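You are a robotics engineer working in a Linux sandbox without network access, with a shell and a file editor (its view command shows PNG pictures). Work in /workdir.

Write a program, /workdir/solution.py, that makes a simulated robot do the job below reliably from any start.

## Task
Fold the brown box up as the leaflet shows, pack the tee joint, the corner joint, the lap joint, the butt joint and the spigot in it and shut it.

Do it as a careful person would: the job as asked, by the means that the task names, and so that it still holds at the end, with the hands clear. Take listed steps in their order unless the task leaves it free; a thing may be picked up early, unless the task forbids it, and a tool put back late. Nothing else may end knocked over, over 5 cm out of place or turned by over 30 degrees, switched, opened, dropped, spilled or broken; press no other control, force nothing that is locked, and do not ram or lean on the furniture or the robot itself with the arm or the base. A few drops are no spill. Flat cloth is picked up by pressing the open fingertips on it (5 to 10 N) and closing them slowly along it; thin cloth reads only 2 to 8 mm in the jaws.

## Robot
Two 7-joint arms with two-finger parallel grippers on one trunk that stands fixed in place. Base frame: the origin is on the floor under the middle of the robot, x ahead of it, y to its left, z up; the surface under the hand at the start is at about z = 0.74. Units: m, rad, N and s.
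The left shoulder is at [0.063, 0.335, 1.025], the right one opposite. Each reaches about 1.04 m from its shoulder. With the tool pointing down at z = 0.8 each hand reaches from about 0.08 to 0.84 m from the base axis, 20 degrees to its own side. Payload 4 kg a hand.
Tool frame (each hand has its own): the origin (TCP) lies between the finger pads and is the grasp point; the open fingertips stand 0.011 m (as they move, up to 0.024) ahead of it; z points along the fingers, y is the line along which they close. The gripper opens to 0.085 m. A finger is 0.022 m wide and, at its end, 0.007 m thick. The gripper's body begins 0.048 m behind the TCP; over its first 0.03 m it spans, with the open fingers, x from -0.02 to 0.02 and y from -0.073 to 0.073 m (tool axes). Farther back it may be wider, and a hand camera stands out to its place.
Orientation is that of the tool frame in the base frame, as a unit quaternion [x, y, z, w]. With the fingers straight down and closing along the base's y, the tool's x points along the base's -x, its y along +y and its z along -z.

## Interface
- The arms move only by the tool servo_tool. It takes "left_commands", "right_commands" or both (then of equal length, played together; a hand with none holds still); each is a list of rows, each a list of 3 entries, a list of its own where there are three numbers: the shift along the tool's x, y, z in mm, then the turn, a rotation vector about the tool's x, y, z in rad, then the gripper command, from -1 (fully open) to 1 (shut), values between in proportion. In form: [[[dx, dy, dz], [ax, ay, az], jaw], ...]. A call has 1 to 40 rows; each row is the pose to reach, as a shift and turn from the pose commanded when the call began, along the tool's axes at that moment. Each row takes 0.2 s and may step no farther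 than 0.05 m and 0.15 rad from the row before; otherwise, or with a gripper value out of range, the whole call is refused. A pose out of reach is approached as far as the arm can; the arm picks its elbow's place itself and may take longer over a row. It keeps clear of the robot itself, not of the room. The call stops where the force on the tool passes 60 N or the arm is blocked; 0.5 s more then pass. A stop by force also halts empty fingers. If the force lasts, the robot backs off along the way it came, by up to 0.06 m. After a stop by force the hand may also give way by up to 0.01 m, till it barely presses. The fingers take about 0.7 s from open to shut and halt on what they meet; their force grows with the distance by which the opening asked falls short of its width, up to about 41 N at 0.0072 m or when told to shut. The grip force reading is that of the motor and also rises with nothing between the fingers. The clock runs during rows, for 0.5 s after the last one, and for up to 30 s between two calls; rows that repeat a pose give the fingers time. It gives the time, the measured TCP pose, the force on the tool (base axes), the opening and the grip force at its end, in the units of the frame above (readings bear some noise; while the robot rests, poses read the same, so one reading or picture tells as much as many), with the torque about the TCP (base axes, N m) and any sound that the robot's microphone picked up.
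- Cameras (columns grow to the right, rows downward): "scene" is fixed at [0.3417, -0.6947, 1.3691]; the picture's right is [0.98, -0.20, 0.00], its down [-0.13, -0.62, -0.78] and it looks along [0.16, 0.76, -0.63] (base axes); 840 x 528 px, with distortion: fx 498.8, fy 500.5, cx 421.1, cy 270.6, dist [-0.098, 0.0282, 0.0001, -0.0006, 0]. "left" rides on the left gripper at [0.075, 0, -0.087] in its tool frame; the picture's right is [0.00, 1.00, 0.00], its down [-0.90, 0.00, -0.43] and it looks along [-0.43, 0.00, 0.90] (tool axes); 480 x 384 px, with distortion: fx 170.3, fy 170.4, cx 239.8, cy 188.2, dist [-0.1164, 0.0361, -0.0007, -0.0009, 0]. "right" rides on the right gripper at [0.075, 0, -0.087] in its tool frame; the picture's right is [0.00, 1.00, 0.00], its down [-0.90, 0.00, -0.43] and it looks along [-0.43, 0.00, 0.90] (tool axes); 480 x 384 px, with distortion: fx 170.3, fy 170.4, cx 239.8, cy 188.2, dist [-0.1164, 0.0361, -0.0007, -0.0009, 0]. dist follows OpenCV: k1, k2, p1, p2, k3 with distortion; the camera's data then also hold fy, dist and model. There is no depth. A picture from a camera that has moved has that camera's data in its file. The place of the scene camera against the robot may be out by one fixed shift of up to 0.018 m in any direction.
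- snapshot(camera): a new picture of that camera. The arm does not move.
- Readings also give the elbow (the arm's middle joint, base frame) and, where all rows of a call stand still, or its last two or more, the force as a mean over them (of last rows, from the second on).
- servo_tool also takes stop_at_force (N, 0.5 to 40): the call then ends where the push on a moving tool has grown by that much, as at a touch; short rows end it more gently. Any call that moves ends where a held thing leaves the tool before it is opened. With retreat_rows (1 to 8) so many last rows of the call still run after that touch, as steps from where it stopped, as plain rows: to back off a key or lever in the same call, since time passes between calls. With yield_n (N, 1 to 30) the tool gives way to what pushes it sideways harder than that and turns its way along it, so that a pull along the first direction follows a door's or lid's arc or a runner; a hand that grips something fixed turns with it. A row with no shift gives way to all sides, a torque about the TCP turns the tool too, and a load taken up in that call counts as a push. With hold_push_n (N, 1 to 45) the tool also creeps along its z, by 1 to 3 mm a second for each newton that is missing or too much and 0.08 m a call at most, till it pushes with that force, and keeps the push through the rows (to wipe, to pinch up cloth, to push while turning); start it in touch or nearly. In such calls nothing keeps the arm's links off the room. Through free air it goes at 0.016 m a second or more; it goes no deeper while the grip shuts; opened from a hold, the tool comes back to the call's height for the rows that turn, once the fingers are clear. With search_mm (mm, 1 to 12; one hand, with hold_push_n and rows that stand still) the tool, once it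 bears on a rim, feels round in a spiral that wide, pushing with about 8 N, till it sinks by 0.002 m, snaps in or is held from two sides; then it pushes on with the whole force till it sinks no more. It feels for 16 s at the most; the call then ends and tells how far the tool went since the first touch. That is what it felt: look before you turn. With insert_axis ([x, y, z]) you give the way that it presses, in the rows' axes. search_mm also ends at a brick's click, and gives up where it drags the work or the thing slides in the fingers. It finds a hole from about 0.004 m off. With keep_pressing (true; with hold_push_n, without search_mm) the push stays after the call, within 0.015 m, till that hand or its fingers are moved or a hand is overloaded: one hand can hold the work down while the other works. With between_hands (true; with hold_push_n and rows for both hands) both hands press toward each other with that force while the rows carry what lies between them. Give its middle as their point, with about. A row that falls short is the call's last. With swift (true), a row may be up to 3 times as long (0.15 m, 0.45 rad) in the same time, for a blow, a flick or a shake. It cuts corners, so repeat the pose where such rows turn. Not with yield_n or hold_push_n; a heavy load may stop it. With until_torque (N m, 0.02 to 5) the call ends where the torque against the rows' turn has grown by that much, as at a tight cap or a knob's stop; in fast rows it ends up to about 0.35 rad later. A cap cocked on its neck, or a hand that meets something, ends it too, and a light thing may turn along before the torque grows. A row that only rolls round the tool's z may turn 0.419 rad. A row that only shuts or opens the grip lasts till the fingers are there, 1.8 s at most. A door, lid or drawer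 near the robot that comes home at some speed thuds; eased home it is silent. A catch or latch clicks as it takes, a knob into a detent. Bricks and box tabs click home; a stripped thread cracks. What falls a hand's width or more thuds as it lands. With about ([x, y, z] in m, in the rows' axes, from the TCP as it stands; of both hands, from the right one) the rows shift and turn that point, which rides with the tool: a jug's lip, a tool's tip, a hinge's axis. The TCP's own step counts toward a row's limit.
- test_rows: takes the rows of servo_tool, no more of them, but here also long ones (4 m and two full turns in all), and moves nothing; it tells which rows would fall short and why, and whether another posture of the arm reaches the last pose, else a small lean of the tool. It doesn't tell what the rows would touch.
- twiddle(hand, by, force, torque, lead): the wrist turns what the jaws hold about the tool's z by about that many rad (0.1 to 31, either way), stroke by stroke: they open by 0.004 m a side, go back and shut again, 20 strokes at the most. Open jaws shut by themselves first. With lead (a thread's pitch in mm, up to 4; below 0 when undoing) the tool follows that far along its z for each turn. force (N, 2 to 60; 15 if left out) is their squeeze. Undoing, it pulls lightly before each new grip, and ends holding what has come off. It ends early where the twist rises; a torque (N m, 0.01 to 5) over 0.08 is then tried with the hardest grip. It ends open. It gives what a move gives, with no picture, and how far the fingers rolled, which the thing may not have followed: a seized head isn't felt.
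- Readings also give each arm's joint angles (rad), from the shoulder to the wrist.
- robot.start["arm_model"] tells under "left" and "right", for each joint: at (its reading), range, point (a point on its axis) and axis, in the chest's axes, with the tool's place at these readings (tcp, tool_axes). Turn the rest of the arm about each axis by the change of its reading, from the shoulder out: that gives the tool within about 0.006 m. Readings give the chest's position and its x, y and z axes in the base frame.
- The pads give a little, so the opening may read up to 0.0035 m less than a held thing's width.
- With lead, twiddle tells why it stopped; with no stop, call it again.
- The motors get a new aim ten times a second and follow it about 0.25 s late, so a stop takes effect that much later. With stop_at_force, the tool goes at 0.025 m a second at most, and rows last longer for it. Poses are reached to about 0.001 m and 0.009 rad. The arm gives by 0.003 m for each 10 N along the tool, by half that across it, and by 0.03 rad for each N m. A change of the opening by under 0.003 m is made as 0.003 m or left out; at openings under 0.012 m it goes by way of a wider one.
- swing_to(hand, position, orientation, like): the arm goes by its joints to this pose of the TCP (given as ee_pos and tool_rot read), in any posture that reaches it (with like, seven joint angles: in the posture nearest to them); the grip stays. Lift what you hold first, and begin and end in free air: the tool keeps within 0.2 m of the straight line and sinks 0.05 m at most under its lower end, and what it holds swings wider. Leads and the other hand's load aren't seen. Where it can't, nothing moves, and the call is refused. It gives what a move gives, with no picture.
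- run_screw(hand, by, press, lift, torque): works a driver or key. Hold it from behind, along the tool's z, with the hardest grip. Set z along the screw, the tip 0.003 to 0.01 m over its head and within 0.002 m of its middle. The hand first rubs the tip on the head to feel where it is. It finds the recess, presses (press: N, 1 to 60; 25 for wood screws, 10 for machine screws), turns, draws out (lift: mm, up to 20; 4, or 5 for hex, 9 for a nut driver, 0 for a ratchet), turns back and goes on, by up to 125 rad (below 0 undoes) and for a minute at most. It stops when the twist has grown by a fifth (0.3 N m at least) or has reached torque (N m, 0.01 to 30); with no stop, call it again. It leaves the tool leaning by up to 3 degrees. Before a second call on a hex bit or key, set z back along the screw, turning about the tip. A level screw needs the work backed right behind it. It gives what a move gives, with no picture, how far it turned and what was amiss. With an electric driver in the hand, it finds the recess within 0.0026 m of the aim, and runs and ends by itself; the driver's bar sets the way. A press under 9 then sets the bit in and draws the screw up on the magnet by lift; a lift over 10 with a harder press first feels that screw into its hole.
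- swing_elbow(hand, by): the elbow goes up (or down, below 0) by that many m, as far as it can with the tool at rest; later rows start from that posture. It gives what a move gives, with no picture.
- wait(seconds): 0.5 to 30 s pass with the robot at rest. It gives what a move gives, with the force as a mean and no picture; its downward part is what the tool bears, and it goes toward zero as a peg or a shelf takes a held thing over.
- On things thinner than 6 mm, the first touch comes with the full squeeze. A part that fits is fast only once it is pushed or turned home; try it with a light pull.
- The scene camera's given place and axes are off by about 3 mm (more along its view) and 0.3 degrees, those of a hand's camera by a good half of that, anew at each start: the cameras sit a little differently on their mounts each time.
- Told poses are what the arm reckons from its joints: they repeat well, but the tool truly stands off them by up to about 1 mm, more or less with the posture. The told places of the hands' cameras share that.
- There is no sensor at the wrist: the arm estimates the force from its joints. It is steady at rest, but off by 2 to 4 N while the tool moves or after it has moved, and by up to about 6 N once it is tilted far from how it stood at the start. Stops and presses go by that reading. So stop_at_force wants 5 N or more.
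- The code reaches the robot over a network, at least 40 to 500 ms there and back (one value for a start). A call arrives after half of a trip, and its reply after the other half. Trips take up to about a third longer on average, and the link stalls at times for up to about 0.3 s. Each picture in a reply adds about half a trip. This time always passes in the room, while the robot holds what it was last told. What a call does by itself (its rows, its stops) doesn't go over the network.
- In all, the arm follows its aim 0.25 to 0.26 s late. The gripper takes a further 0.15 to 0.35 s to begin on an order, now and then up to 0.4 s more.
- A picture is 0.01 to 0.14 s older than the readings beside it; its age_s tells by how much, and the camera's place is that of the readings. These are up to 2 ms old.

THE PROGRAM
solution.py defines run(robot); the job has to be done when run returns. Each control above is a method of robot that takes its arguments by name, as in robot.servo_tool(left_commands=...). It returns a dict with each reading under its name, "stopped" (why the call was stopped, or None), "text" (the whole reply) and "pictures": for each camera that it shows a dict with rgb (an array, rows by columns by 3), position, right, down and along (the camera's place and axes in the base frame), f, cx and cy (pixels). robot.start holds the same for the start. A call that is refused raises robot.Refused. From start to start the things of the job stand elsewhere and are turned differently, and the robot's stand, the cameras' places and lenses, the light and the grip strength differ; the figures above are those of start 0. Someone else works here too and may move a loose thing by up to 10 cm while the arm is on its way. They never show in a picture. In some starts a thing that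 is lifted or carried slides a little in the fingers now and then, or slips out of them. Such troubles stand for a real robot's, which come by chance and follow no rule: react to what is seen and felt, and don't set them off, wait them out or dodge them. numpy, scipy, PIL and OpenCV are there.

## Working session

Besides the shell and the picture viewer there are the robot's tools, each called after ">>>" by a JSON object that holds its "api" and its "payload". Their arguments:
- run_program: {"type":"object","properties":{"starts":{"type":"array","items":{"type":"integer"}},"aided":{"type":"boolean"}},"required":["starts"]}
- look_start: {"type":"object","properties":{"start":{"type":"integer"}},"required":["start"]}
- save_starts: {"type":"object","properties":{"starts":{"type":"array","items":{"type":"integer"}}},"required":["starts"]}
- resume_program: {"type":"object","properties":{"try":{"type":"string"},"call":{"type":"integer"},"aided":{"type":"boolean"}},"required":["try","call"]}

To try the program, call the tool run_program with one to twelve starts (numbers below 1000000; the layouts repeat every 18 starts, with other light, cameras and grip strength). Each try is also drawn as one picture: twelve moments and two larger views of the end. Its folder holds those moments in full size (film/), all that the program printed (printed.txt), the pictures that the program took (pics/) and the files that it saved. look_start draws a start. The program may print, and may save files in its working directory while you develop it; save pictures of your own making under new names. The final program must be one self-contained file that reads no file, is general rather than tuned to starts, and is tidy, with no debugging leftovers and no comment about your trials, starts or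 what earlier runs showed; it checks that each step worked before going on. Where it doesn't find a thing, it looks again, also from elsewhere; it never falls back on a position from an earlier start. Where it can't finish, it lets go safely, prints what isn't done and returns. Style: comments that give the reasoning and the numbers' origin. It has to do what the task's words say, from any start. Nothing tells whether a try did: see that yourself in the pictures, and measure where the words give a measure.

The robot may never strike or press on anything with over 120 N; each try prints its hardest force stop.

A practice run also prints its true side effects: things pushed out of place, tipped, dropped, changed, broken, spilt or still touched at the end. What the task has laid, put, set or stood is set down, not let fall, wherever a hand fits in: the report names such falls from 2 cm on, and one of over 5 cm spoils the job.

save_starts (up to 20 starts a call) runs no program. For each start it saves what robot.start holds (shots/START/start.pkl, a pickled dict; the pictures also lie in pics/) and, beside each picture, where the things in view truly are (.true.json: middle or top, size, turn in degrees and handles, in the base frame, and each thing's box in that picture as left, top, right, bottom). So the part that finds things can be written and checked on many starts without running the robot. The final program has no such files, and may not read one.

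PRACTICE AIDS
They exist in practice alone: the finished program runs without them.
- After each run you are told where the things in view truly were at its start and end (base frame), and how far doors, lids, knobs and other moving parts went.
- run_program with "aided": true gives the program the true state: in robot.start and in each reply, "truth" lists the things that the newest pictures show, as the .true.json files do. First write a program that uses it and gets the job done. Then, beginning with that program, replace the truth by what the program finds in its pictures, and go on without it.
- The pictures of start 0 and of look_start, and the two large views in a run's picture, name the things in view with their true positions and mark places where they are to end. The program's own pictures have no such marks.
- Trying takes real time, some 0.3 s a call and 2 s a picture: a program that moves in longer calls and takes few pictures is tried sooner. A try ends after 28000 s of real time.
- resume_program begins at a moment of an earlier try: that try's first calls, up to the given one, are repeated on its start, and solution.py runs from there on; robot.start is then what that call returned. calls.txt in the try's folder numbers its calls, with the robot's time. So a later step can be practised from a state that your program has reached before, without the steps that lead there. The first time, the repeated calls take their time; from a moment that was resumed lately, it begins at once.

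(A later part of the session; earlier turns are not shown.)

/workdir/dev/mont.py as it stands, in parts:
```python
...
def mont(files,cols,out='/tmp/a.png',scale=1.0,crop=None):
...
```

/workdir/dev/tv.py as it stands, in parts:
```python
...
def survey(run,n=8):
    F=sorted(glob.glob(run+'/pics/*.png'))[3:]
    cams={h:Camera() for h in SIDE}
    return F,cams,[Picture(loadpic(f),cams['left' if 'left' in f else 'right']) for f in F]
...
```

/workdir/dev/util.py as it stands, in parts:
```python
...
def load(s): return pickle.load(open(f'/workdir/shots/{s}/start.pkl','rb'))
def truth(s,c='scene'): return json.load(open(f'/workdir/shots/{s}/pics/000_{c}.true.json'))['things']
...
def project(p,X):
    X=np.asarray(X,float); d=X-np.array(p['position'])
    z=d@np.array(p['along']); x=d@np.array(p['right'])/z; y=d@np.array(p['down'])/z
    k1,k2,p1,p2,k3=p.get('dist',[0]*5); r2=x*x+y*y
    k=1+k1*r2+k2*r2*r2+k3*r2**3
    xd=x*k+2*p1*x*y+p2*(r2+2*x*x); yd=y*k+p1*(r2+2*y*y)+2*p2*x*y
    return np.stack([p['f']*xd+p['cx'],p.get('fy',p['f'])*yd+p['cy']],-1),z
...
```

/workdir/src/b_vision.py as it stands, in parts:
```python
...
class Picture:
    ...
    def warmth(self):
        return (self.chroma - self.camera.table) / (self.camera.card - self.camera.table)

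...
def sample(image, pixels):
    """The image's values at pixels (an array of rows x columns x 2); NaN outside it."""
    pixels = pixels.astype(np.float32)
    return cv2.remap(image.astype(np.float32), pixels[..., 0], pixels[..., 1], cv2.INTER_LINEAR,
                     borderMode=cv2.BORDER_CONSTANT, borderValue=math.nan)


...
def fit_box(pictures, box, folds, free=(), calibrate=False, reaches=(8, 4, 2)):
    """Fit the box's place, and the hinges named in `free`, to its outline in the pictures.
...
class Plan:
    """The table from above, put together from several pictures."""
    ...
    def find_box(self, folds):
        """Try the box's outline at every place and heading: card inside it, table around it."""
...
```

```bash
cd /workdir/dev; for f in e10 e11 e12 e13; do echo "#### $f"; cat $f.py; done
```

```text
#### e10
def bear(g,B,h,hold,press=14):
    g.go({h:[hold,pressed(h,hold,press)]},step=6)
def inner(g,B,x=22,top=125):
    h='right'; o='left'
    P=Panel(B,h,(x,-119.8),(0,-1),51.4,90)
    lift(g,P,holder(B,o,(-15,-92),22),inter=13,zmax=32,press=19,z=75)
    if np.linalg.norm((g.meas(h)-g.cmd[h])[:2])<5: print('slipped'); return
    R=retake(P,32)
    g.go({h:R[:3]})
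    hold=holder(B,o,(-40,8))
    travel(g,{o:down(hold,-8)},75); bear(g,B,o,hold,17); g.truth('gap',h)
    g.go({h:R[3:]+[P.arc(42,a) for a in range(7,50,7)]+[P.arc(42,a) for a in range(60,top,13)]+[P.arc(42,top),P.arc(42,90)]}); g.tell(h,top,B); g.truth('top',h)
    return True
def front(g,B,x=22):
    h='right'
    def G(al,ga,w=0,d=28):
        q=B.pose(h,(x,-71.7-48*cosd(al)-d*cosd(ga),1.5+48*sind(al)+d*sind(ga)),90,(0,ga-90),3 if w==0 else w); q[6]=w; return q
    O=lambda z,w: B.pose(h,(x,-121.3,z),90,(0,0),w,(0,-w/2))
    g.go({h:[O(38,34),O(34,26),O(32,18),O(30,10),O(30,6),G(0,90),G(0,90),G(0,90)]}); g.tell(h,'pinched',B)
    g.go({h:[G(85*k/14,90+28*k/14) for k in range(1,15)]}); g.tell(h,'raised',B); g.truth('raised',h)
    g.go({h:[G(60,118),G(42,115),G(42,115,40),G(42,115,40),G(42,115,40),G(42,115,40,70)]}); g.truth('let go',h)
def roll(g,B):
    h='right'; o='left'
    Q=lambda y,z,l=0: B.pose(h,(52,y,z),90,(6,l))
    g.go({h:[Q(-135,100),Q(-135,25)]})
    g.go({h:[Q(-112,26),Q(-95,36),Q(-80,40),Q(-77,52),Q(-66,58),Q(-50,55),Q(-38,50),Q(-34,46)]},step=10); g.tell(h,'horiz',B); g.truth('horiz',h)
    if g.force(h)[2]>35 or g.last['stopped']: return
    def S(yp,z,w): return B.pose(o,(-56,yp,z),90,(0,0),w,(0,-w/2))
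    g.go({o:[up(holder(B,o,(-40,8)),95),S(-96,72,85),S(-96,50,85),S(-96,20,85),S(-80,20,85),S(-73.5,20,85)]},step=25); g.tell(o,'straddle',B); g.truth('straddle',o)
def run(robot):
    g=Rig(robot); B=Frame(451,0,0)
    if not inner(g,B): return
    front(g,B); roll(g,B)
#### e11
def run(robot):
    g=Rig(robot)
    h='right'; o='left'; B=Frame(449,-1,-3)
    g.cmd[o][6]=16
    def W(w): return jaw(g.cmd[o],w)
    g.go({o:[W(0)]*5}); g.tell(o,0,B)
    g.go({h:[down(g.cmd[h],10)]},step=3); g.tell(h,'top',B); g.truth(0,o)
    for w in (6,9,10,11,12.5):
        g.go({o:[W(w)]*7}); g.tell(o,w,B); g.truth(w,o)
    g.tell(h,'top',B)
    g.go({h:[down(g.cmd[h],-70)]}); g.truth('off top',o)
    g.go({o:[W(30)]*4}); g.truth('free','left')
#### e12
def frame(g):
    b=g.T['brown box']; return Frame(b['centre'][0]*1000,b['centre'][1]*1000,b['yaw']+90)
def crease(g,P,hold,top,dwell,inter=14,zmax=22,press=18):
    h=P.h; r=P.L-8
    lift(g,P,hold,inter=inter,zmax=zmax,press=press,z=70)
    if np.linalg.norm((g.meas(h)-g.cmd[h])[:2])<4: print('slipped'); return
    R=retake(P,zmax,8)
    g.go({h:R[:3]}); g.truth('gap',h)
    g.go({h:R[3:]+[P.arc(r,a) for a in range(7,50,7)]+[P.arc(r,a) for a in range(60,top,13)]+[P.arc(r,top)]}); g.tell(h,top,P.B); g.truth('top',h)
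    g.wait(dwell)
    g.go({h:[P.arc(r+1,a) for a in range(top-20,79,-20)]+[P.arc(r+3,65),P.arc(65,65)]})
    g.truth('rest',h)
    return True
def run(robot):
    g=Rig(robot); B=Frame(446,-3,-5)
    h='right'; o='left'
    g.go({o:[up(g.cmd[o],110)]}); g.sync(o); g.sync(h)
    G=lambda F,z,w: F.pose(o,(0,-68.4,z),90,w=w)
    g.go({h:[B.pose(h,(150,0,130))]})
    g.go({o:[G(B,80,30),G(B,20,30)]}); g.go({o:[jaw(G(B,20,10),0)]*5}); g.tell(o,'pinch',B)
    B=Frame(385,0,0)
    g.go({o:[jaw(G(B,20,10),0)]},step=10); g.go({o:[jaw(G(B,20,10),30)]*4+[G(B,80,30)]})
    g.truth('slid','right'); print(g.T['brown box'])
    B=frame(g)
    if not crease(g,Panel(B,h,(25,252.7),(0,1),39,90),holder(B,o,(-30,195),22),168,10,inter=16,zmax=22,press=20): return
    for h in SIDE:
        s=SIDE[h]
        if not crease(g,Panel(B,h,(s*97,200),(s,0),41,0),holder(B,OTHER[h],(-s*45,200)),170,8): return
    g.go({h:[up(g.cmd[h],110)] for h in SIDE}); g.truth('end','left','right')
#### e13
def lid_pt(bw,ld,r,off=0):
    y=71.7+48*cosd(bw)+r*cosd(bw+ld)+off*sind(bw+ld); z=1.5+48*sind(bw)+r*sind(bw+ld)-off*cosd(bw+ld)
    return y,z
def back_up(g,B):
    h='right'; o='left'
    G=lambda z,w: B.pose(o,(-20,-68.4,z),90,w=w)
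    def F(a,lean,w,d=20):
        y,z=lid_pt(a,0,133); y-=d*sind(lean); z+=d*cosd(lean)
        q=B.pose(h,(25,y,z),90,(0,-lean),max(w,3)); q[6]=w; return q
    travel(g,{o:G(25,30),h:F(0,0,30)},75)
    g.go({o:[jaw(G(25,10),0)]*5,h:[F(0,0,0)]*5}); g.tell(h,'pinch',B); g.tell(o,'pinch',B)
    g.go({h:[F(a,a*0.5,0) for a in range(3,51,3)]}); g.tell(h,'raised',B); g.truth('raised','scene')
    g.go({h:[F(28,20,0)]+[F(28,20,40)]*3+[F(28,20,40,60)]},step=20); g.truth('rest','scene')
    def Q(bw,ld,r,x=25): return B.pose(h,(x,*lid_pt(bw,ld,r,1.5)),90,touch=(0,-4.5))
    g.go({h:[B.pose(h,(25,262,140),90),B.pose(h,(25,262,40),90)]})
    g.go({h:[B.pose(h,(25,245,45),90)]+[Q(a,0,120) for a in range(22,92,5)]+[Q(92,0,120)]},step=20); g.tell(h,'up',B); g.truth('up','scene')
    g.wait(8)
    g.go({h:[Q(a,0,120) for a in range(85,34,-10)]+[B.pose(h,(25,250,100),90),B.pose(h,(25,250,220),90)]}); g.truth('rest','scene')
    g.go({o:[jaw(G(25,10),30)]*3+[G(120,30)]})
def pack(g,B,h,name,across,to):
    t=g.T[name]; s=SIDE[h]; p=np.array(t['centre'][:2])*1000; width=t['size'][across]*1000
    yaw=t['yaw']+90*across+90
    yaw=s*100+(yaw-s*100+90)%180-90
    P=lambda z,w:np.array([*p,740+z+tip_ahead(width),yaw,0,0,w],float)
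    D=lambda z,w:jaw(B.pose(h,(*to,z),-180,w=width),w)
    travel(g,{h:P(40,70)},z=220 if g.cmd[h][0]>560 and abs(g.cmd[h][1])<120 else 110)
    g.go({h:[P(15,62),P(2,62)]},step=25)
    g.go({h:[P(2,0)]}); g.tell(h,'grip')
    g.go({h:[P(75,0)]}); g.tell(h,'weight')
    g.go({h:[D(75,0),D(20,0),D(10,0),D(5,0)]}); g.tell(h,'set',B)
    g.go({h:[D(5,width+6)]*3+[D(75,width+6)]})
def run(robot):
    g=Rig(robot); B=Frame(384.3,0,0)
    g.truth('start','scene','left','right')
    back_up(g,B)
    g.go({'left':[B.pose('left',(-200,0,120),90)]})
    pack(g,B,'right','butt joint',0,(50,-24)); pack(g,B,'right','spigot',0,(40,30))
    g.go({'right':[B.pose('right',(220,0,120),90)]})
    pack(g,B,'left','tee joint',0,(0,-24)); pack(g,B,'left','corner joint',1,(-50,-24)); pack(g,B,'left','lap joint',0,(-40,29))
    g.go({'left':[B.pose('left',(-200,0,120),90)]})
    g.truth('packed','scene')
```

```bash
cd /workdir/dev; for f in e24 e25 e26 e28 e29 tv t5 util mont; do echo "#### $f"; cat $f.py; done
```

```text
#### e24
def crease(g,P,hold,top,dwell,inter=14,zmax=22,press=18):
    h=P.h; r=P.L-8
    lift(g,P,hold,inter=inter,zmax=zmax,press=press,z=70)
    if np.linalg.norm((g.meas(h)-g.cmd[h])[:2])<4: print('slipped'); return
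    R=retake(P,zmax,8)
    g.go({h:R+[P.arc(r,a) for a in range(7,50,7)]+[P.arc(r,a) for a in range(60,top,13)]+[P.arc(r,top),down(P.arc(r,top),3)]}); g.tell(h,top,P.B)
    g.wait(dwell)
    g.go({h:[P.arc(r+1,a) for a in range(top-20,79,-20)]+[P.arc(r+3,65),P.arc(65,65)]})
    g.truth('rest',h)
    return True
def lid_pt(bw,ld,r,off=0):
    y=71.7+48*cosd(bw)+r*cosd(bw+ld)+off*sind(bw+ld); z=1.5+48*sind(bw)+r*sind(bw+ld)-off*cosd(bw+ld)
    return np.array([y,z])
def run(robot):
    g=Rig(robot); B=Frame(384.3,0,0)
    h='right'; o='left'
    P=Panel(B,h,(25,252.7),(0,1),39,90)
    g.cmd[h]=retake(P,22,8)[2]; g.cmd[o]=pressed(o,holder(B,o,(-30,195),22),20,P.B.R[:2,:2]@P.u*4)
    g.go({h:retake(P,22,8)[3:]+[P.arc(31,a) for a in range(7,50,7)]+[P.arc(31,a) for a in range(60,116,11)]}); g.tell(h,'top',B); g.truth('top',h)
    g.go({h:[P.arc(32,a) for a in range(100,50,-20)]+[P.arc(34,40),P.arc(65,40)]}); g.truth('rest',h)
    for h in SIDE:
        s=SIDE[h]
        if not crease(g,Panel(B,h,(s*97,200),(s,0),41,0),holder(B,OTHER[h],(-s*45,200)),158,8): return
    h='right'; o='left'
    G=lambda d,w: B.pose(o,(-66-d*sind(42),-68.4,36+d*cosd(42)),90,(-42,0),w=w)
    def W(a,slip,w=0,d=-17,tilt=5):
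        M=rotv([math.radians(a),0,0])@rotv([0,-math.radians(tilt),0])
        u=M@[0,sind(slip),cosd(slip)]
        p=np.array([97,*lid_pt(a,0,63.5 if a else 62)])+M@[0,0,25]+d*u
        t=math.degrees(math.acos(u[2])); lean=u[:2]*t/math.hypot(*u[:2])
        x=rotv(np.radians([-lean[1],lean[0],0])).T@M[:,0]
        return jaw(B.pose(h,p,-180-math.degrees(math.atan2(x[1],x[0])),lean,max(w,3)),w)
    def C(a,lean,s,d=0):
        y,z=lid_pt(a,0,134.5,1.5)-s*np.array([sind(lean),cosd(lean)]); return B.pose(h,(0,y-d,z),0,(0,lean),touch=(0,-11))
    def Q(bw,ld,r=112,lean=0): return B.pose(h,(0,*lid_pt(bw,ld,r,1.5)),0,(0,lean),touch=(0,-11))
    g.go({o:[up(g.cmd[o],100),G(70,26),G(0,26)],h:[up(g.cmd[h],100),W(0,20,30,70),W(0,20,30)]})
    g.go({o:[jaw(G(0,10),0)]*5+[jaw(down(G(0,10),3),0)],h:[W(0,20,8)]*3+[W(0,20,1.5)]*3}); g.tell(h,'pinch',B,True); g.tell(o,'pinch',B,True)
    g.go({h:[W(a,20+a/3,1.5) for a in range(3,46,3)]}); g.tell(h,'45',B,True); g.truth('45','scene')
    g.go({h:[W(a,20+a/3,1.5) for a in range(48,94,3)]}); g.tell(h,'92',B,True); g.truth('92','scene',o)
    g.wait(10)
    g.go({h:[W(a,50,1.5) for a in range(87,50,-4)]+[W(51,50,30)]*3+[W(51,50,30,70)]},step=25); g.truth('rest','scene',o,h)
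#### e25
def lid_pt(bw,ld,r,off=0):
    y=71.7+48*cosd(bw)+r*cosd(bw+ld)+off*sind(bw+ld); z=1.5+48*sind(bw)+r*sind(bw+ld)-off*cosd(bw+ld)
    return np.array([y,z])
def run(robot):
    g=Rig(robot); B=Frame(383.5,0.5,0)
    h='right'; o='left'
    G=lambda d,w: B.pose(o,(-66-d*sind(42),-68.4,36+d*cosd(42)),90,(-42,0),w=w)
    g.cmd[o]=jaw(down(G(0,10),3),0)
    def C(a,lean,s,d=0):
        y,z=lid_pt(a,0,134.5,1.5)-s*np.array([sind(lean),cosd(lean)]); return B.pose(h,(30,y-d,z),0,(0,lean),touch=(0,-11))
    def Q(bw,ld,r=112,lean=0,side=0): return B.pose(h,(30,*lid_pt(bw,ld,r,1.5)),0,(side,lean),touch=(0,-11))
    def Fl(ld,fl,push=0,sink=0,r=23):
        a=90+ld+fl; y,z=lid_pt(90,ld,133)+r*np.array([cosd(a),sind(a)])+1.5*np.array([sind(a),-cosd(a)])
        return B.pose(o,(-20,y+push,z-sink),90,(-12,-8),85,(0,-42.5))
    K=lambda y,z: B.pose(h,(-20,y,z),0,(5,15),touch=(0,-11))
    g.go({h:[B.pose(h,(170,120,200),-180),B.pose(h,(160,215,150),0),C(42,4,25,-14)]})
    g.go({h:[C(a,np.clip((a-40)*1.0,4,25),30) for a in range(42,66,4)]+[Q(a,0,104,25) for a in range(70,91,5)]+[Q(91,a,104+a/8,25-a/2.5,a*0.45) for a in range(4,49,4)]}); g.tell(h,'48',B); g.tell(o,'48',B); g.truth('48','scene')
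    g.go({o:[jaw(G(0,10),16)]*3+[G(70,16),B.pose(o,(-150,-50,160),90,(-20,-8),85),Fl(48,53,0,-15)]},step=30); g.tell(o,'hover',B,True); g.truth('hover','scene')
    g.go({o:[Fl(48,53),Fl(52,56,0,1),Fl(56,58,0,1),Fl(60,60,0,1)]},step=8); g.tell(o,'over',B); g.tell(h,'over',B); g.truth('over','scene')
    g.go({h:[Q(91,48,80,10,20)+[0,0,15,0,0,0,0],K(90,110),K(90,42),K(73,42)]},step=25); g.tell(h,'back',B,True); g.truth('back','scene')
    g.go({o:[Fl(61,68,1,1),Fl(62,76,3,2),Fl(63,84,5,2),Fl(64,92,7,3),Fl(66,100,8,3),Fl(69,106,9,3)],h:[K(73-d,42) for d in (1,3,5,7,8,9)]}); g.tell(o,'bent',B); g.tell(h,'bent',B); g.truth('bent','scene')
    g.go({o:[Fl(a,106,9,3-(a-69)/6) for a in range(70,80)]}); g.tell(o,'in',B); g.tell(h,'in',B); g.truth('in','scene')
    g.go({o:[Fl(79,106,4,1),Fl(79,106,-2,0),Fl(79,106,-12,-2),Fl(79,106,-15,-50)],h:[K(68,42),K(70,42)]}); g.truth('let go','scene')
    T=lambda z: B.pose(o,(-20,-45,z),90,(-8,-5))
    g.go({o:[T(110),T(95),T(80),T(51),T(44)]},step=8); g.tell(o,'home',B); g.truth('home','scene',o)
    g.go({o:[T(60),T(160)],h:[K(85,42),K(100,160)]},step=15); g.truth('off','scene',o,h)
    g.wait(20); g.truth('later','scene',o,h)
#### e26
def lid_pt(bw,ld,r,off=0):
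    y=71.7+48*cosd(bw)+r*cosd(bw+ld)+off*sind(bw+ld); z=1.5+48*sind(bw)+r*sind(bw+ld)-off*cosd(bw+ld)
    return np.array([y,z])
def run(robot):
    g=Rig(robot); B=Frame(382,-1,-1.5)
    h='right'; o='left'
    def Q(bw,ld,r=112,lean=0,side=0): return B.pose(h,(30,*lid_pt(bw,ld,r,1.5)),0,(side,lean),touch=(0,-11))
    def Fl(ld,fl,push=0,sink=0,r=23,w=62,gap=0):
        a=90+ld+fl; N=lid_pt(90,ld,133)+r*np.array([cosd(a),sind(a)])+1.5*np.array([sind(a),-cosd(a)])
        depth=r*sind(fl)-1.5*cosd(fl)+1.5+gap
        tilt=math.degrees(math.asin(depth/w))-(90-ld)
        return B.pose(o,(-20,N[0]+push,N[1]-sink),90,(-8,-tilt),w,(0,-w/2))
    K=lambda y,z: B.pose(h,(-15,y,z),0,(5,25),touch=(0,-11))
    g.go({o:[Fl(48,53,0,-12,gap=12)]})
    g.go({o:[Fl(48,53,gap=12),Fl(52,56,0,1,gap=9),Fl(56,58,0,1,gap=6),Fl(60,60,0,1,gap=3),Fl(64,62,0,1,gap=1)]},step=8); g.tell(o,'over',B); g.tell(h,'over',B); g.truth('over','scene')
    g.go({h:[Q(91,48,80,20,20)+[0,0,15,0,0,0,0],K(95,100),K(90,42),K(73,42)]},step=25); g.tell(h,'back',B,True); g.truth('back','scene')
    for ld,fl,d in ((65,70,1),(66,78,2.5),(67,86,4),(68,94,5),(69,102,6)):
        g.go({o:[Fl(ld,fl,d,2)],h:[K(73-d,42)]}); g.tell(o,'bent',B); g.tell(h,'bent',B); g.truth('bent','scene')
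    g.go({o:[Fl(a,103,6,2) for a in range(70,79)]}); g.tell(o,'in',B); g.tell(h,'in',B); g.truth('in','scene')
#### e28
def lid_pt(bw,ld,r,off=0):
    y=71.7+48*cosd(bw)+r*cosd(bw+ld)+off*sind(bw+ld); z=1.5+48*sind(bw)+r*sind(bw+ld)-off*cosd(bw+ld)
    return np.array([y,z])
def run(robot):
    g=Rig(robot); B=Frame(382,-1,-1.5)
    h='right'; o='left'
    def Fl(ld,fl,push=0,sink=0,r=23,w=62,gap=0):
        a=90+ld+fl; N=lid_pt(90,ld,133)+r*np.array([cosd(a),sind(a)])+1.5*np.array([sind(a),-cosd(a)])
        depth=r*sind(fl)-1.5*cosd(fl)+1.5+gap
        tilt=math.degrees(math.asin(depth/w))-(90-ld)
        return B.pose(o,(-20,N[0]+push,N[1]-sink),90,(-8,-tilt),w,(0,-w/2))
    def D(ld,y,zn=55,sink=3,w=62):
        z=51+(71.7-y-w)*math.tan(math.radians(90-ld))-sink
        return B.pose(o,(-20,y,zn),90,(-8,-math.degrees(math.asin((z-zn)/w))),w,(0,-w/2))
    K=lambda y,z: B.pose(h,(-15,y,z),0,(5,25),touch=(0,-11))
    g.cmd[o]=Fl(78,103,6,2); g.cmd[h]=K(67,42)
    g.go({o:[D(81,-57,54),D(83,-61),D(85,-66),D(86,-71),D(87,-77)]},step=5); g.tell(o,'87',B); g.tell(h,'87',B); g.truth('87','scene')
    g.go({o:[D(88,-85),D(89,-95,sink=5),D(90,-100,sink=8)]},step=5); g.tell(o,'90',B); g.tell(h,'90',B); g.truth('90','scene',o)
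    g.wait(10)
    g.go({h:[K(85,42),K(100,200)]},step=10); g.tell(o,'noback',B); g.truth('noback','scene')
    g.go({o:[D(90,-100,65,-10),D(90,-100,200,-145)]},step=10); g.truth('off','scene',o,h)
    g.wait(20); g.truth('later','scene',o,h)
#### e29
import json
def run(robot):
    t0=time.time()
    g=Rig(robot); W=Frame(0,0,0); T={}; log=[]
    def snap(h,tag):
        g.snap(h); log.append((h,tag,g.last[h+'_ee_pos'],g.last[h+'_tool_rot']))
        T.update({t['name']:t for t in g.shot['truth']})
    T.update({t['name']:t for t in robot.start['truth']})
    home(g)
    for cam,x,y,lean in ((-180,430,180,0),(-90,450,200,0),(0,470,150,-20),(90,480,110,0)):
        g.go({h:[W.pose(h,(SIDE[h]*y,x,280),cam,(0,lean),85)] for h in SIDE})
        for h in SIDE: snap(h,'survey')
    for n in ('tee joint','corner joint','lap joint','butt joint','spigot'):
        if n not in T: print('no',n); continue
        p=W.local(np.array(T[n]['centre'])*1000); h='left' if p[0]<0 else 'right'
        g.go({h:[up(g.cmd[h],150),W.pose(h,(p[0],p[1]+75,60),-180,w=85)]}); snap(h,n)
        g.go({h:[W.pose(h,(p[0],p[1],60),-180,w=85)]}); snap(h,n)
    json.dump(dict(log=[(a,b,list(c),list(d)) for a,b,c,d in log],T=T),open('log.json','w'))
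    print('real',time.time()-t0)
#### tv
import sys,glob,json,time
sys.path.insert(0,'/workdir/dev')
from util import loadpic
from mont import mont
exec(open('/workdir/src/a_geometry.py').read()+open('/workdir/src/b_vision.py').read())
np.set_printoptions(suppress=True,precision=2,linewidth=200)
POSES=json.load(open('/workdir/dev/poses.json'))
def survey(run,n=8):
    F=sorted(glob.glob(run+'/pics/*.png'))[3:]
    cams={h:Camera() for h in SIDE}
    return F,cams,[Picture(loadpic(f),cams['left' if 'left' in f else 'right']) for f in F]
def overlay(p,box,folds,reach=3,scale=2):
    im=np.dstack([p.red-8,(p.red+p.blue)/2-8,p.blue-8]).clip(0,255).astype('u1'); im=cv2.resize(im,None,fx=scale,fy=scale,interpolation=cv2.INTER_CUBIC)
    S=list(corners(box,folds).values())
    for pts in S:
        cv2.polylines(im,[cv2.convexHull(np.round(((p.project(pts)+0.5)*scale-0.5)*8).astype(np.int32))],True,(0,255,0),1,cv2.LINE_AA,3)
    for q in find_edges(p,S,reach)[3]: cv2.circle(im,tuple(np.round((q+0.5)*scale-0.5).astype(int)),1,(255,0,0),-1)
    return im
#### t5
from tv import *
V=[]
for s in (19,21,31,32):
    run='/workdir/runs/051_start%d'%s
    F,cams,A=survey(run); P=A[:8]; L=json.load(open(run+'/log.json'))
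    plan=Plan(P,740); b=plan.find_box({}); b1,_,n=fit_box(P,b,{},calibrate=True); plan=Plan(P,740)
    print(s,[np.round(m) for m in plan.find_samples(b1,{})])
    V.append(np.dstack([plan.card*255,(~plan.table)*200,plan.coldest.clip(0,1)*255]).astype('u1')[::-1,::-1].copy())
    for p,(h,n,pos,rot) in list(zip(A,L['log']))[8:]:
        t=L['T'][n]; c=np.array(t['centre'])*1000
        S=Patch(p,Frame(c[0]+5,c[1]-4,740,0),60).samples()
        if not S: print('   ',n,'none'); continue
        q=S[0]; print('   %-12s'%n,(q.frame.origin-c)[:2],'ang %.0f'%wrap(q.frame.heading-90-t['yaw'],180),'size %.0f %.0f'%(q.width,q.length),q.tube,'%.2f'%q.ratio)
mont(V,2,scale=1.7)
#### util
import numpy as np, cv2, json, pickle
from PIL import Image
def load(s): return pickle.load(open(f'/workdir/shots/{s}/start.pkl','rb'))
def truth(s,c='scene'): return json.load(open(f'/workdir/shots/{s}/pics/000_{c}.true.json'))['things']
def loadpic(path):
    p=json.load(open(path.replace('.png','.json'))); p['rgb']=np.array(Image.open(path).convert('RGB')); return p
def project(p,X):
    X=np.asarray(X,float); d=X-np.array(p['position'])
    z=d@np.array(p['along']); x=d@np.array(p['right'])/z; y=d@np.array(p['down'])/z
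    k1,k2,p1,p2,k3=p.get('dist',[0]*5); r2=x*x+y*y
    k=1+k1*r2+k2*r2*r2+k3*r2**3
    xd=x*k+2*p1*x*y+p2*(r2+2*x*x); yd=y*k+p1*(r2+2*y*y)+2*p2*x*y
    return np.stack([p['f']*xd+p['cx'],p.get('fy',p['f'])*yd+p['cy']],-1),z
def ortho(p,o,ex,ey,xr,yr,res):
    xs=np.arange(xr[0],xr[1],res); ys=np.arange(yr[1],yr[0],-res)
    X=np.array(o)+xs[None,:,None]*np.array(ex)+ys[:,None,None]*np.array(ey)
    uv,z=project(p,X); uv[z<0.01]=-10
    return cv2.remap(p['rgb'],uv[...,0].astype('f4'),uv[...,1].astype('f4'),cv2.INTER_CUBIC)
#### mont
import sys,glob,numpy as np
from PIL import Image, ImageDraw
def mont(files,cols,out='/tmp/a.png',scale=1.0,crop=None):
    ims=[]
    for f in files:
        im=Image.open(f).convert('RGB') if isinstance(f,str) else Image.fromarray(f)
        if crop: im=im.crop(crop)
        im=im.resize((int(im.width*scale),int(im.height*scale)),Image.LANCZOS)
        if isinstance(f,str): ImageDraw.Draw(im).text((3,3),f.split('/')[-1][:-4],fill=(255,255,0))
        ims.append(im)
    w=max(i.width for i in ims); h=max(i.height for i in ims)
    M=Image.new('RGB',(w*cols,h*((len(ims)+cols-1)//cols)))
    for k,i in enumerate(ims): M.paste(i,(k%cols*w,k//cols*h))
    M.save(out)
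```

View /workdir/start0/pics/000_scene.png

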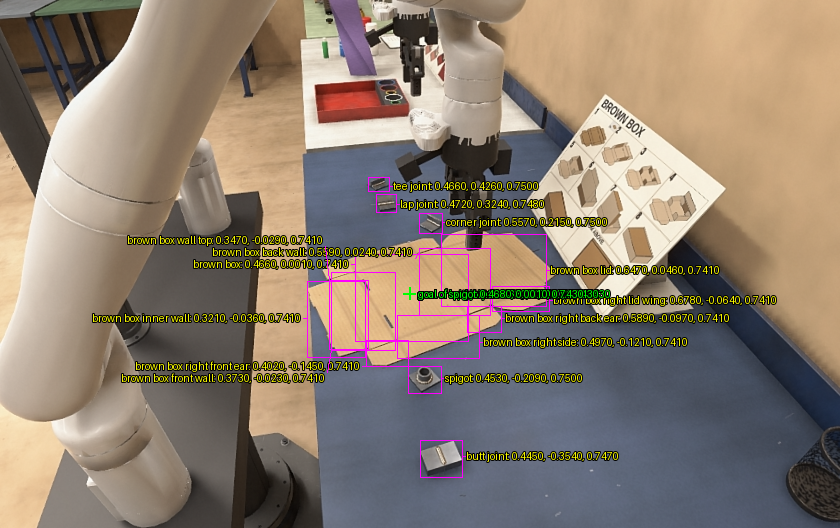

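```bash
cd /workdir; ls runs | head -80 | tr '\n' ' '; ls runs/001*/pics runs/002*/pics | head -40; cat shots/0/pics/000_scene.true.json | python3 -c "
import json,sys
d=json.load(sys.stdin)
for t in d['things']: print({k:v for k,v in t.items() if k!='box'})" | cut -c1-260
```

```text
002_start5 003_start5 004_start5 005_start5 006_start5 007_start5 008_start5 009_start6 010_start6 011_start6 012_start14 013_start0 014_start0 015_start0 016_start0 017_start0 018_start0 019_start0 020_start0 021_start0 022_start0 023_start0 024_start0 025_start0 026_start0 027_start0 028_start0 029_start0 030_start0 031_start0 032_start0 033_start0 034_start0 035_start0 036_start0 037_start0 038_start0 039_start0 040_start0 041_start0 042_start0 043_start0 044_start0 045_start0 046_start0 047_start0 048_start0 049_start0 050_start0 051_start19 051_start21 051_start31 051_start32 runs/002_start5/pics:
000_left.json
000_left.png
000_right.json
000_right.png
000_scene.json
000_scene.png
003_left.json
003_left.png
004_right.json
004_right.png
029_scene.json
029_scene.png
{'name': 'brown box', 'centre': [0.466, 0.001, 0.741], 'size': [0.203, 0.143, 0.003], 'yaw': -76.0, 'tilt': 0, 'foot_top_z': [0.74, 0.743]}
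{'name': 'tee joint', 'centre': [0.466, 0.426, 0.75], 'size': [0.04, 0.04, 0.02], 'yaw': 27.0, 'tilt': 0, 'foot_top_z': [0.74, 0.76]}
{'name': 'brown box inside', 'top': [0.468, 0.001, 0.743], 'size': [0.176, 0.106], 'yaw': -76.0}
{'name': 'corner joint', 'centre': [0.557, 0.215, 0.75], 'size': [0.04, 0.032, 0.02], 'yaw': -56.0, 'tilt': 0, 'foot_top_z': [0.74, 0.76]}
{'name': 'lap joint', 'centre': [0.472, 0.324, 0.748], 'size': [0.04, 0.048, 0.016], 'yaw': 4.0, 'tilt': 0, 'foot_top_z': [0.74, 0.756]}
{'name': 'butt joint', 'centre': [0.445, -0.354, 0.747], 'size': [0.032, 0.05, 0.015], 'yaw': -83.0, 'tilt': 0, 'foot_top_z': [0.74, 0.755]}
{'name': 'spigot', 'centre': [0.453, -0.209, 0.75], 'size': [0.038, 0.038, 0.02], 'yaw': -157.0, 'tilt': 0, 'foot_top_z': [0.74, 0.76]}
{'name': 'brown box right side', 'centre': [0.497, -0.121, 0.741], 'moves': 'turns', 'axis': [-0.97, -0.25, 0.0], 'pivot': [0.491, -0.098, 0.741], 'now': 0.0, 'shut_open': [90.0, 0.0]}
{'name': 'brown box right back ear', 'centre': [0.589, -0.097, 0.741], 'handles': [[0.608, -0.088, 0.741]], 'moves': 'turns', 'axis': [0.25, -0.97, 0.0], 'pivot': [0.563, -0.105, 0.741], 'now': 0.0, 'shut_open': [90.0, 0.0]}
{'name': 'brown box right front ear', 'centre': [0.402, -0.145, 0.741], 'handles': [[0.379, -0.146, 0.741]], 'moves': 'turns', 'axis': [-0.25, 0.97, 0.0], 'pivot': [0.431, -0.138, 0.741], 'now': -0.0, 'shut_open': [90.0, 0.0]}
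{'name': 'brown box back wall', 'centre': [0.559, 0.024, 0.741], 'moves': 'turns', 'axis': [0.25, -0.97, 0.0], 'pivot': [0.535, 0.018, 0.741], 'now': -0.0, 'shut_open': [90.0, 0.0]}
{'name': 'brown box right lid wing', 'centre': [0.678, -0.064, 0.741], 'handles': [[0.692, -0.075, 0.741]], 'moves': 'turns', 'axis': [-0.97, -0.25, 0.0], 'pivot': [0.67, -0.048, 0.741], 'now': 0.0, 'shut_open': [90.0, 0.0]}
{'name': 'brown box front wall', 'centre': [0.373, -0.023, 0.741], 'moves': 'turns', 'axis': [-0.25, 0.97, 0.0], 'pivot': [0.397, -0.017, 0.741], 'now': -0.0, 'shut_open': [90.0, 0.0]}
{'name': 'brown box wall top', 'centre': [0.347, -0.029, 0.741], 'moves': 'turns', 'axis': [-0.25, 0.97, 0.0], 'pivot': [0.35, -0.029, 0.741], 'now': -0.0, 'shut_open': [90.0, 0.0]}
{'name': 'brown box lid', 'centre': [0.647, 0.046, 0.741], 'moves': 'turns', 'axis': [0.25, -0.97, 0.0], 'pivot': [0.582, 0.03, 0.741], 'now': -0.0, 'shut_open': [90.0, 0.0]}
{'name': 'brown box inner wall', 'centre': [0.321, -0.036, 0.741], 'handles': [[0.305, -0.04, 0.741]], 'moves': 'turns', 'axis': [-0.25, 0.97, 0.0], 'pivot': [0.343, -0.03, 0.741], 'now': -0.0, 'shut_open': [90.0, 0.0]}ls: cannot access 'runs/001*/pics': No such file or directory
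```

```bash
cd /workdir; python3 -c "
from PIL import Image
im=Image.open('runs/002_start5/pics/003_left.png'); im2=Image.open('runs/002_start5/pics/004_right.png')
M=Image.new('RGB',(1920,768)); M.paste(im.resize((960,768),Image.LANCZOS),(0,0)); M.paste(im2.resize((960,768),Image.LANCZOS),(960,0)); M.save('/tmp/a.png')"; cat runs/002_start5/calls.txt | head -8 | cut -c1-200
```

```text
1 2.4 s servo_tool
2 3.9 s servo_tool
3 4.0 s snapshot
4 4.3 s snapshot
5 5.4 s servo_tool
6 6.3 s servo_tool
7 7.2 s servo_tool
8 8.2 s servo_tool
```

View /tmp/a.png

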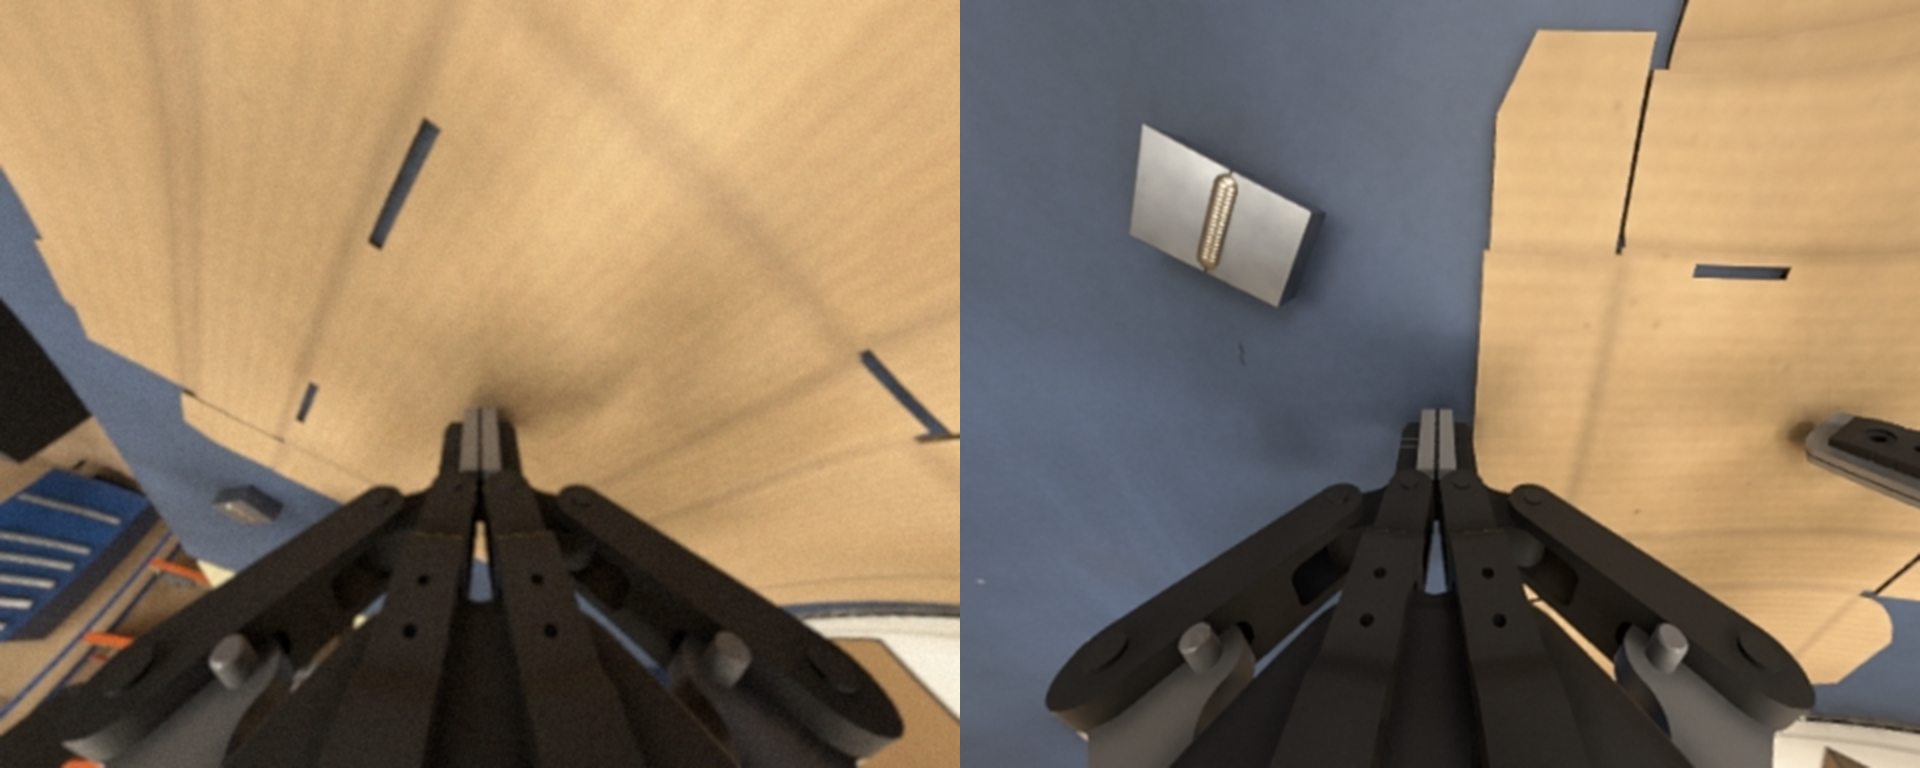

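```bash
cd /workdir; python3 -c "
import cv2,numpy as np
im=cv2.imread('shots/0/pics/000_scene.png')
src=np.float32([[604,94],[726,187],[601,316],[499,208]]); dst=np.float32([[0,0],[900,0],[900,700],[0,700]])
cv2.imwrite('/tmp/a.png',cv2.warpPerspective(im,cv2.getPerspectiveTransform(src,dst),(900,700),flags=cv2.INTER_CUBIC))"; ls pics | head; ls /tmp/*.png
```

```text
m.png
/tmp/a.png
/tmp/all.png
/tmp/b.png
/tmp/leaf.png
/tmp/m0.png
/tmp/m1.png
/tmp/m2.png
```

View /tmp/a.png

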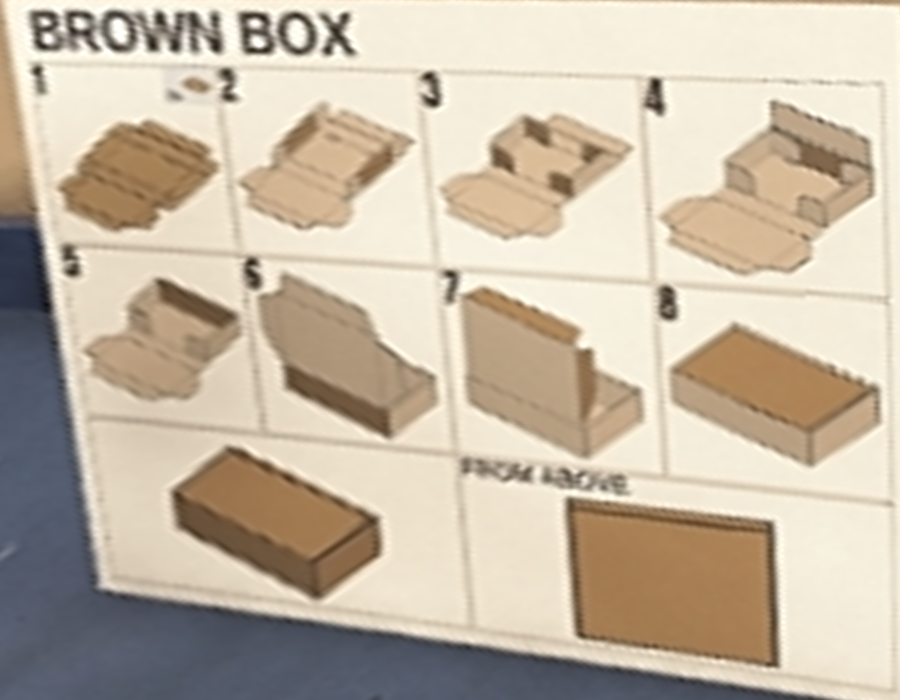

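```bash
cd /workdir/dev; cat > t6.py <<'E'
from util import *
import collections,math
S=collections.defaultdict(set)
for s in range(18):
    T={}
    for c in ('scene','left','right'):
        for t in truth(s,c): T[t['name']]=t
    for n,t in T.items():
        if 'size' in t: S[n].add(tuple(t['size']))
    b=T['brown box']; st=load(s)
    print(s,[round(x*1000) for x in b['centre'][:2]],'h',(b['yaw']+90+180)%360-180,' '.join('%s(%d,%d)'%(n[:3],T[n]['centre'][0]*1000,T[n]['centre'][1]*1000) if n in T else n[:3]+'?' for n in ('tee joint','corner joint','lap joint','butt joint','spigot')),st['chest position'])
for n in S: print(n,S[n])
print([ (j['range']) for j in st['arm_model']['right']['joints']] if 'joints' in st['arm_model']['right'] else st['arm_model']['right'].keys())
E
python3 t6.py
cat > t7.py <<'E'
from tv import *
V=[]
for s in (19,21,31,32):
    run='/workdir/runs/051_start%d'%s
    F,cams,A=survey(run); P=A[:8]
    plan=Plan(P,740); b=plan.find_box({}); b1,_,n=fit_box(P,b,{},calibrate=True); plan=Plan(P,740)
    pts=plan.points+[0,0,7]
    views=np.array([sample(p.warmth(),p.project(pts)) for p in P])
    import warnings; warnings.simplefilter('ignore')
    q=np.nan_to_num(np.nanpercentile(views,30,axis=0),nan=2)
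    im=cv2.applyColorMap((q.clip(0,1)*255).astype('u1'),cv2.COLORMAP_JET)[::-1,::-1,::-1].copy()
    V.append(im)
mont(V,2,scale=1.7)
E
python3 t7.py
```

```text
0 [466, 1] h 14.0 tee(466,426) cor(557,215) lap(472,324) but(445,-354) spi(453,-209) [-0.0, 0.0002, 1.0248]
1 [611, 29] h 145.0 tee(508,435) cor(698,216) lap(495,316) but(415,-203) spi(483,-177) [-0.0002, 0.0002, 1.0248]
2 [386, 41] h -4.0 tee(656,288) cor(447,286) lap(371,241) but(419,-331) spi(338,-240) [0.0001, 0.0001, 1.0248]
3 [551, -69] h -49.0 tee(514,184) cor(562,364) lap(640,183) but(491,-397) spi(460,-313) [0.0001, -0.0, 1.025]
4 [473, -56] h 47.0 tee(463,261) cor(411,389) lap(398,186) but(609,-284) spi(396,-297) [0.0002, -0.0001, 1.0249]
5 [494, -84] h -5.0 tee(483,125) cor(379,106) lap(580,348) but(395,-307) spi(644,-400) [0.0001, 0.0, 1.0246]
6 [401, -42] h 14.0 tee(351,233) cor(262,182) lap(478,251) but(336,-331) spi(455,-247) [0.0002, 0.0001, 1.0248]
7 [562, -51] h 166.0 tee(687,142) cor(577,230) lap(727,284) but(575,-298) spi(704,-315) [0.0, -0.0, 1.0246]
8 [472, -32] h -29.0 tee(478,214) cor(376,202) lap(500,308) but(553,-269) spi(436,-293) [0.0, 0.0001, 1.0249]
9 [379, 58] h 9.0 tee(424,241) cor(381,438) lap(348,322) but(280,-177) spi(539,-200) [-0.0001, -0.0, 1.025]
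10 [384, -107] h -6.0 tee(404,77) cor(583,153) lap(400,221) but(316,-410) spi(398,-387) [0.0001, 0.0, 1.0249]
11 [480, -43] h 17.0 tee(552,148) cor(422,145) lap(499,223) but(389,-312) spi(545,-395) [0.0002, 0.0002, 1.0248]
12 [584, -164] h -176.0 tee(428,50) cor(327,104) lap(510,180) but(402,-387) spi(577,-384) [0.0, 0.0, 1.0248]
13 [368, 40] h 9.0 tee(369,400) cor(481,282) lap(326,286) but(228,-176) spi(407,-243) [0.0, 0.0002, 1.0247]
14 [578, -8] h -83.0 tee(452,393) cor(422,314) lap(671,330) but(648,-369) spi(438,-251) [0.0001, 0.0001, 1.0248]
15 [390, -37] h 1.0 tee(337,212) cor(569,167) lap(445,245) but(414,-319) spi(334,-228) [0.0001, 0.0, 1.0247]
16 [579, -3] h -97.0 tee(548,304) cor(282,68) lap(403,178) but(583,-380) spi(346,-392) [0.0, -0.0, 1.0247]
17 [518, -52] h 14.0 tee(481,307) cor(400,209) lap(677,231) but(483,-320) spi(672,-237) [0.0001, -0.0001, 1.0248]
brown box {(0.203, 0.143, 0.003)}
tee joint {(0.04, 0.04, 0.02)}
brown box inside {(0.176, 0.106)}
corner joint {(0.04, 0.032, 0.02)}
lap joint {(0.04, 0.048, 0.016)}
butt joint {(0.032, 0.05, 0.015)}
spigot {(0.038, 0.038, 0.02)}
leaflet {(0.42, 0.193, 0.265)}
dict_keys(['at', 'range', 'point', 'axis', 'slides', 'tcp', 'tool_axes'])
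```

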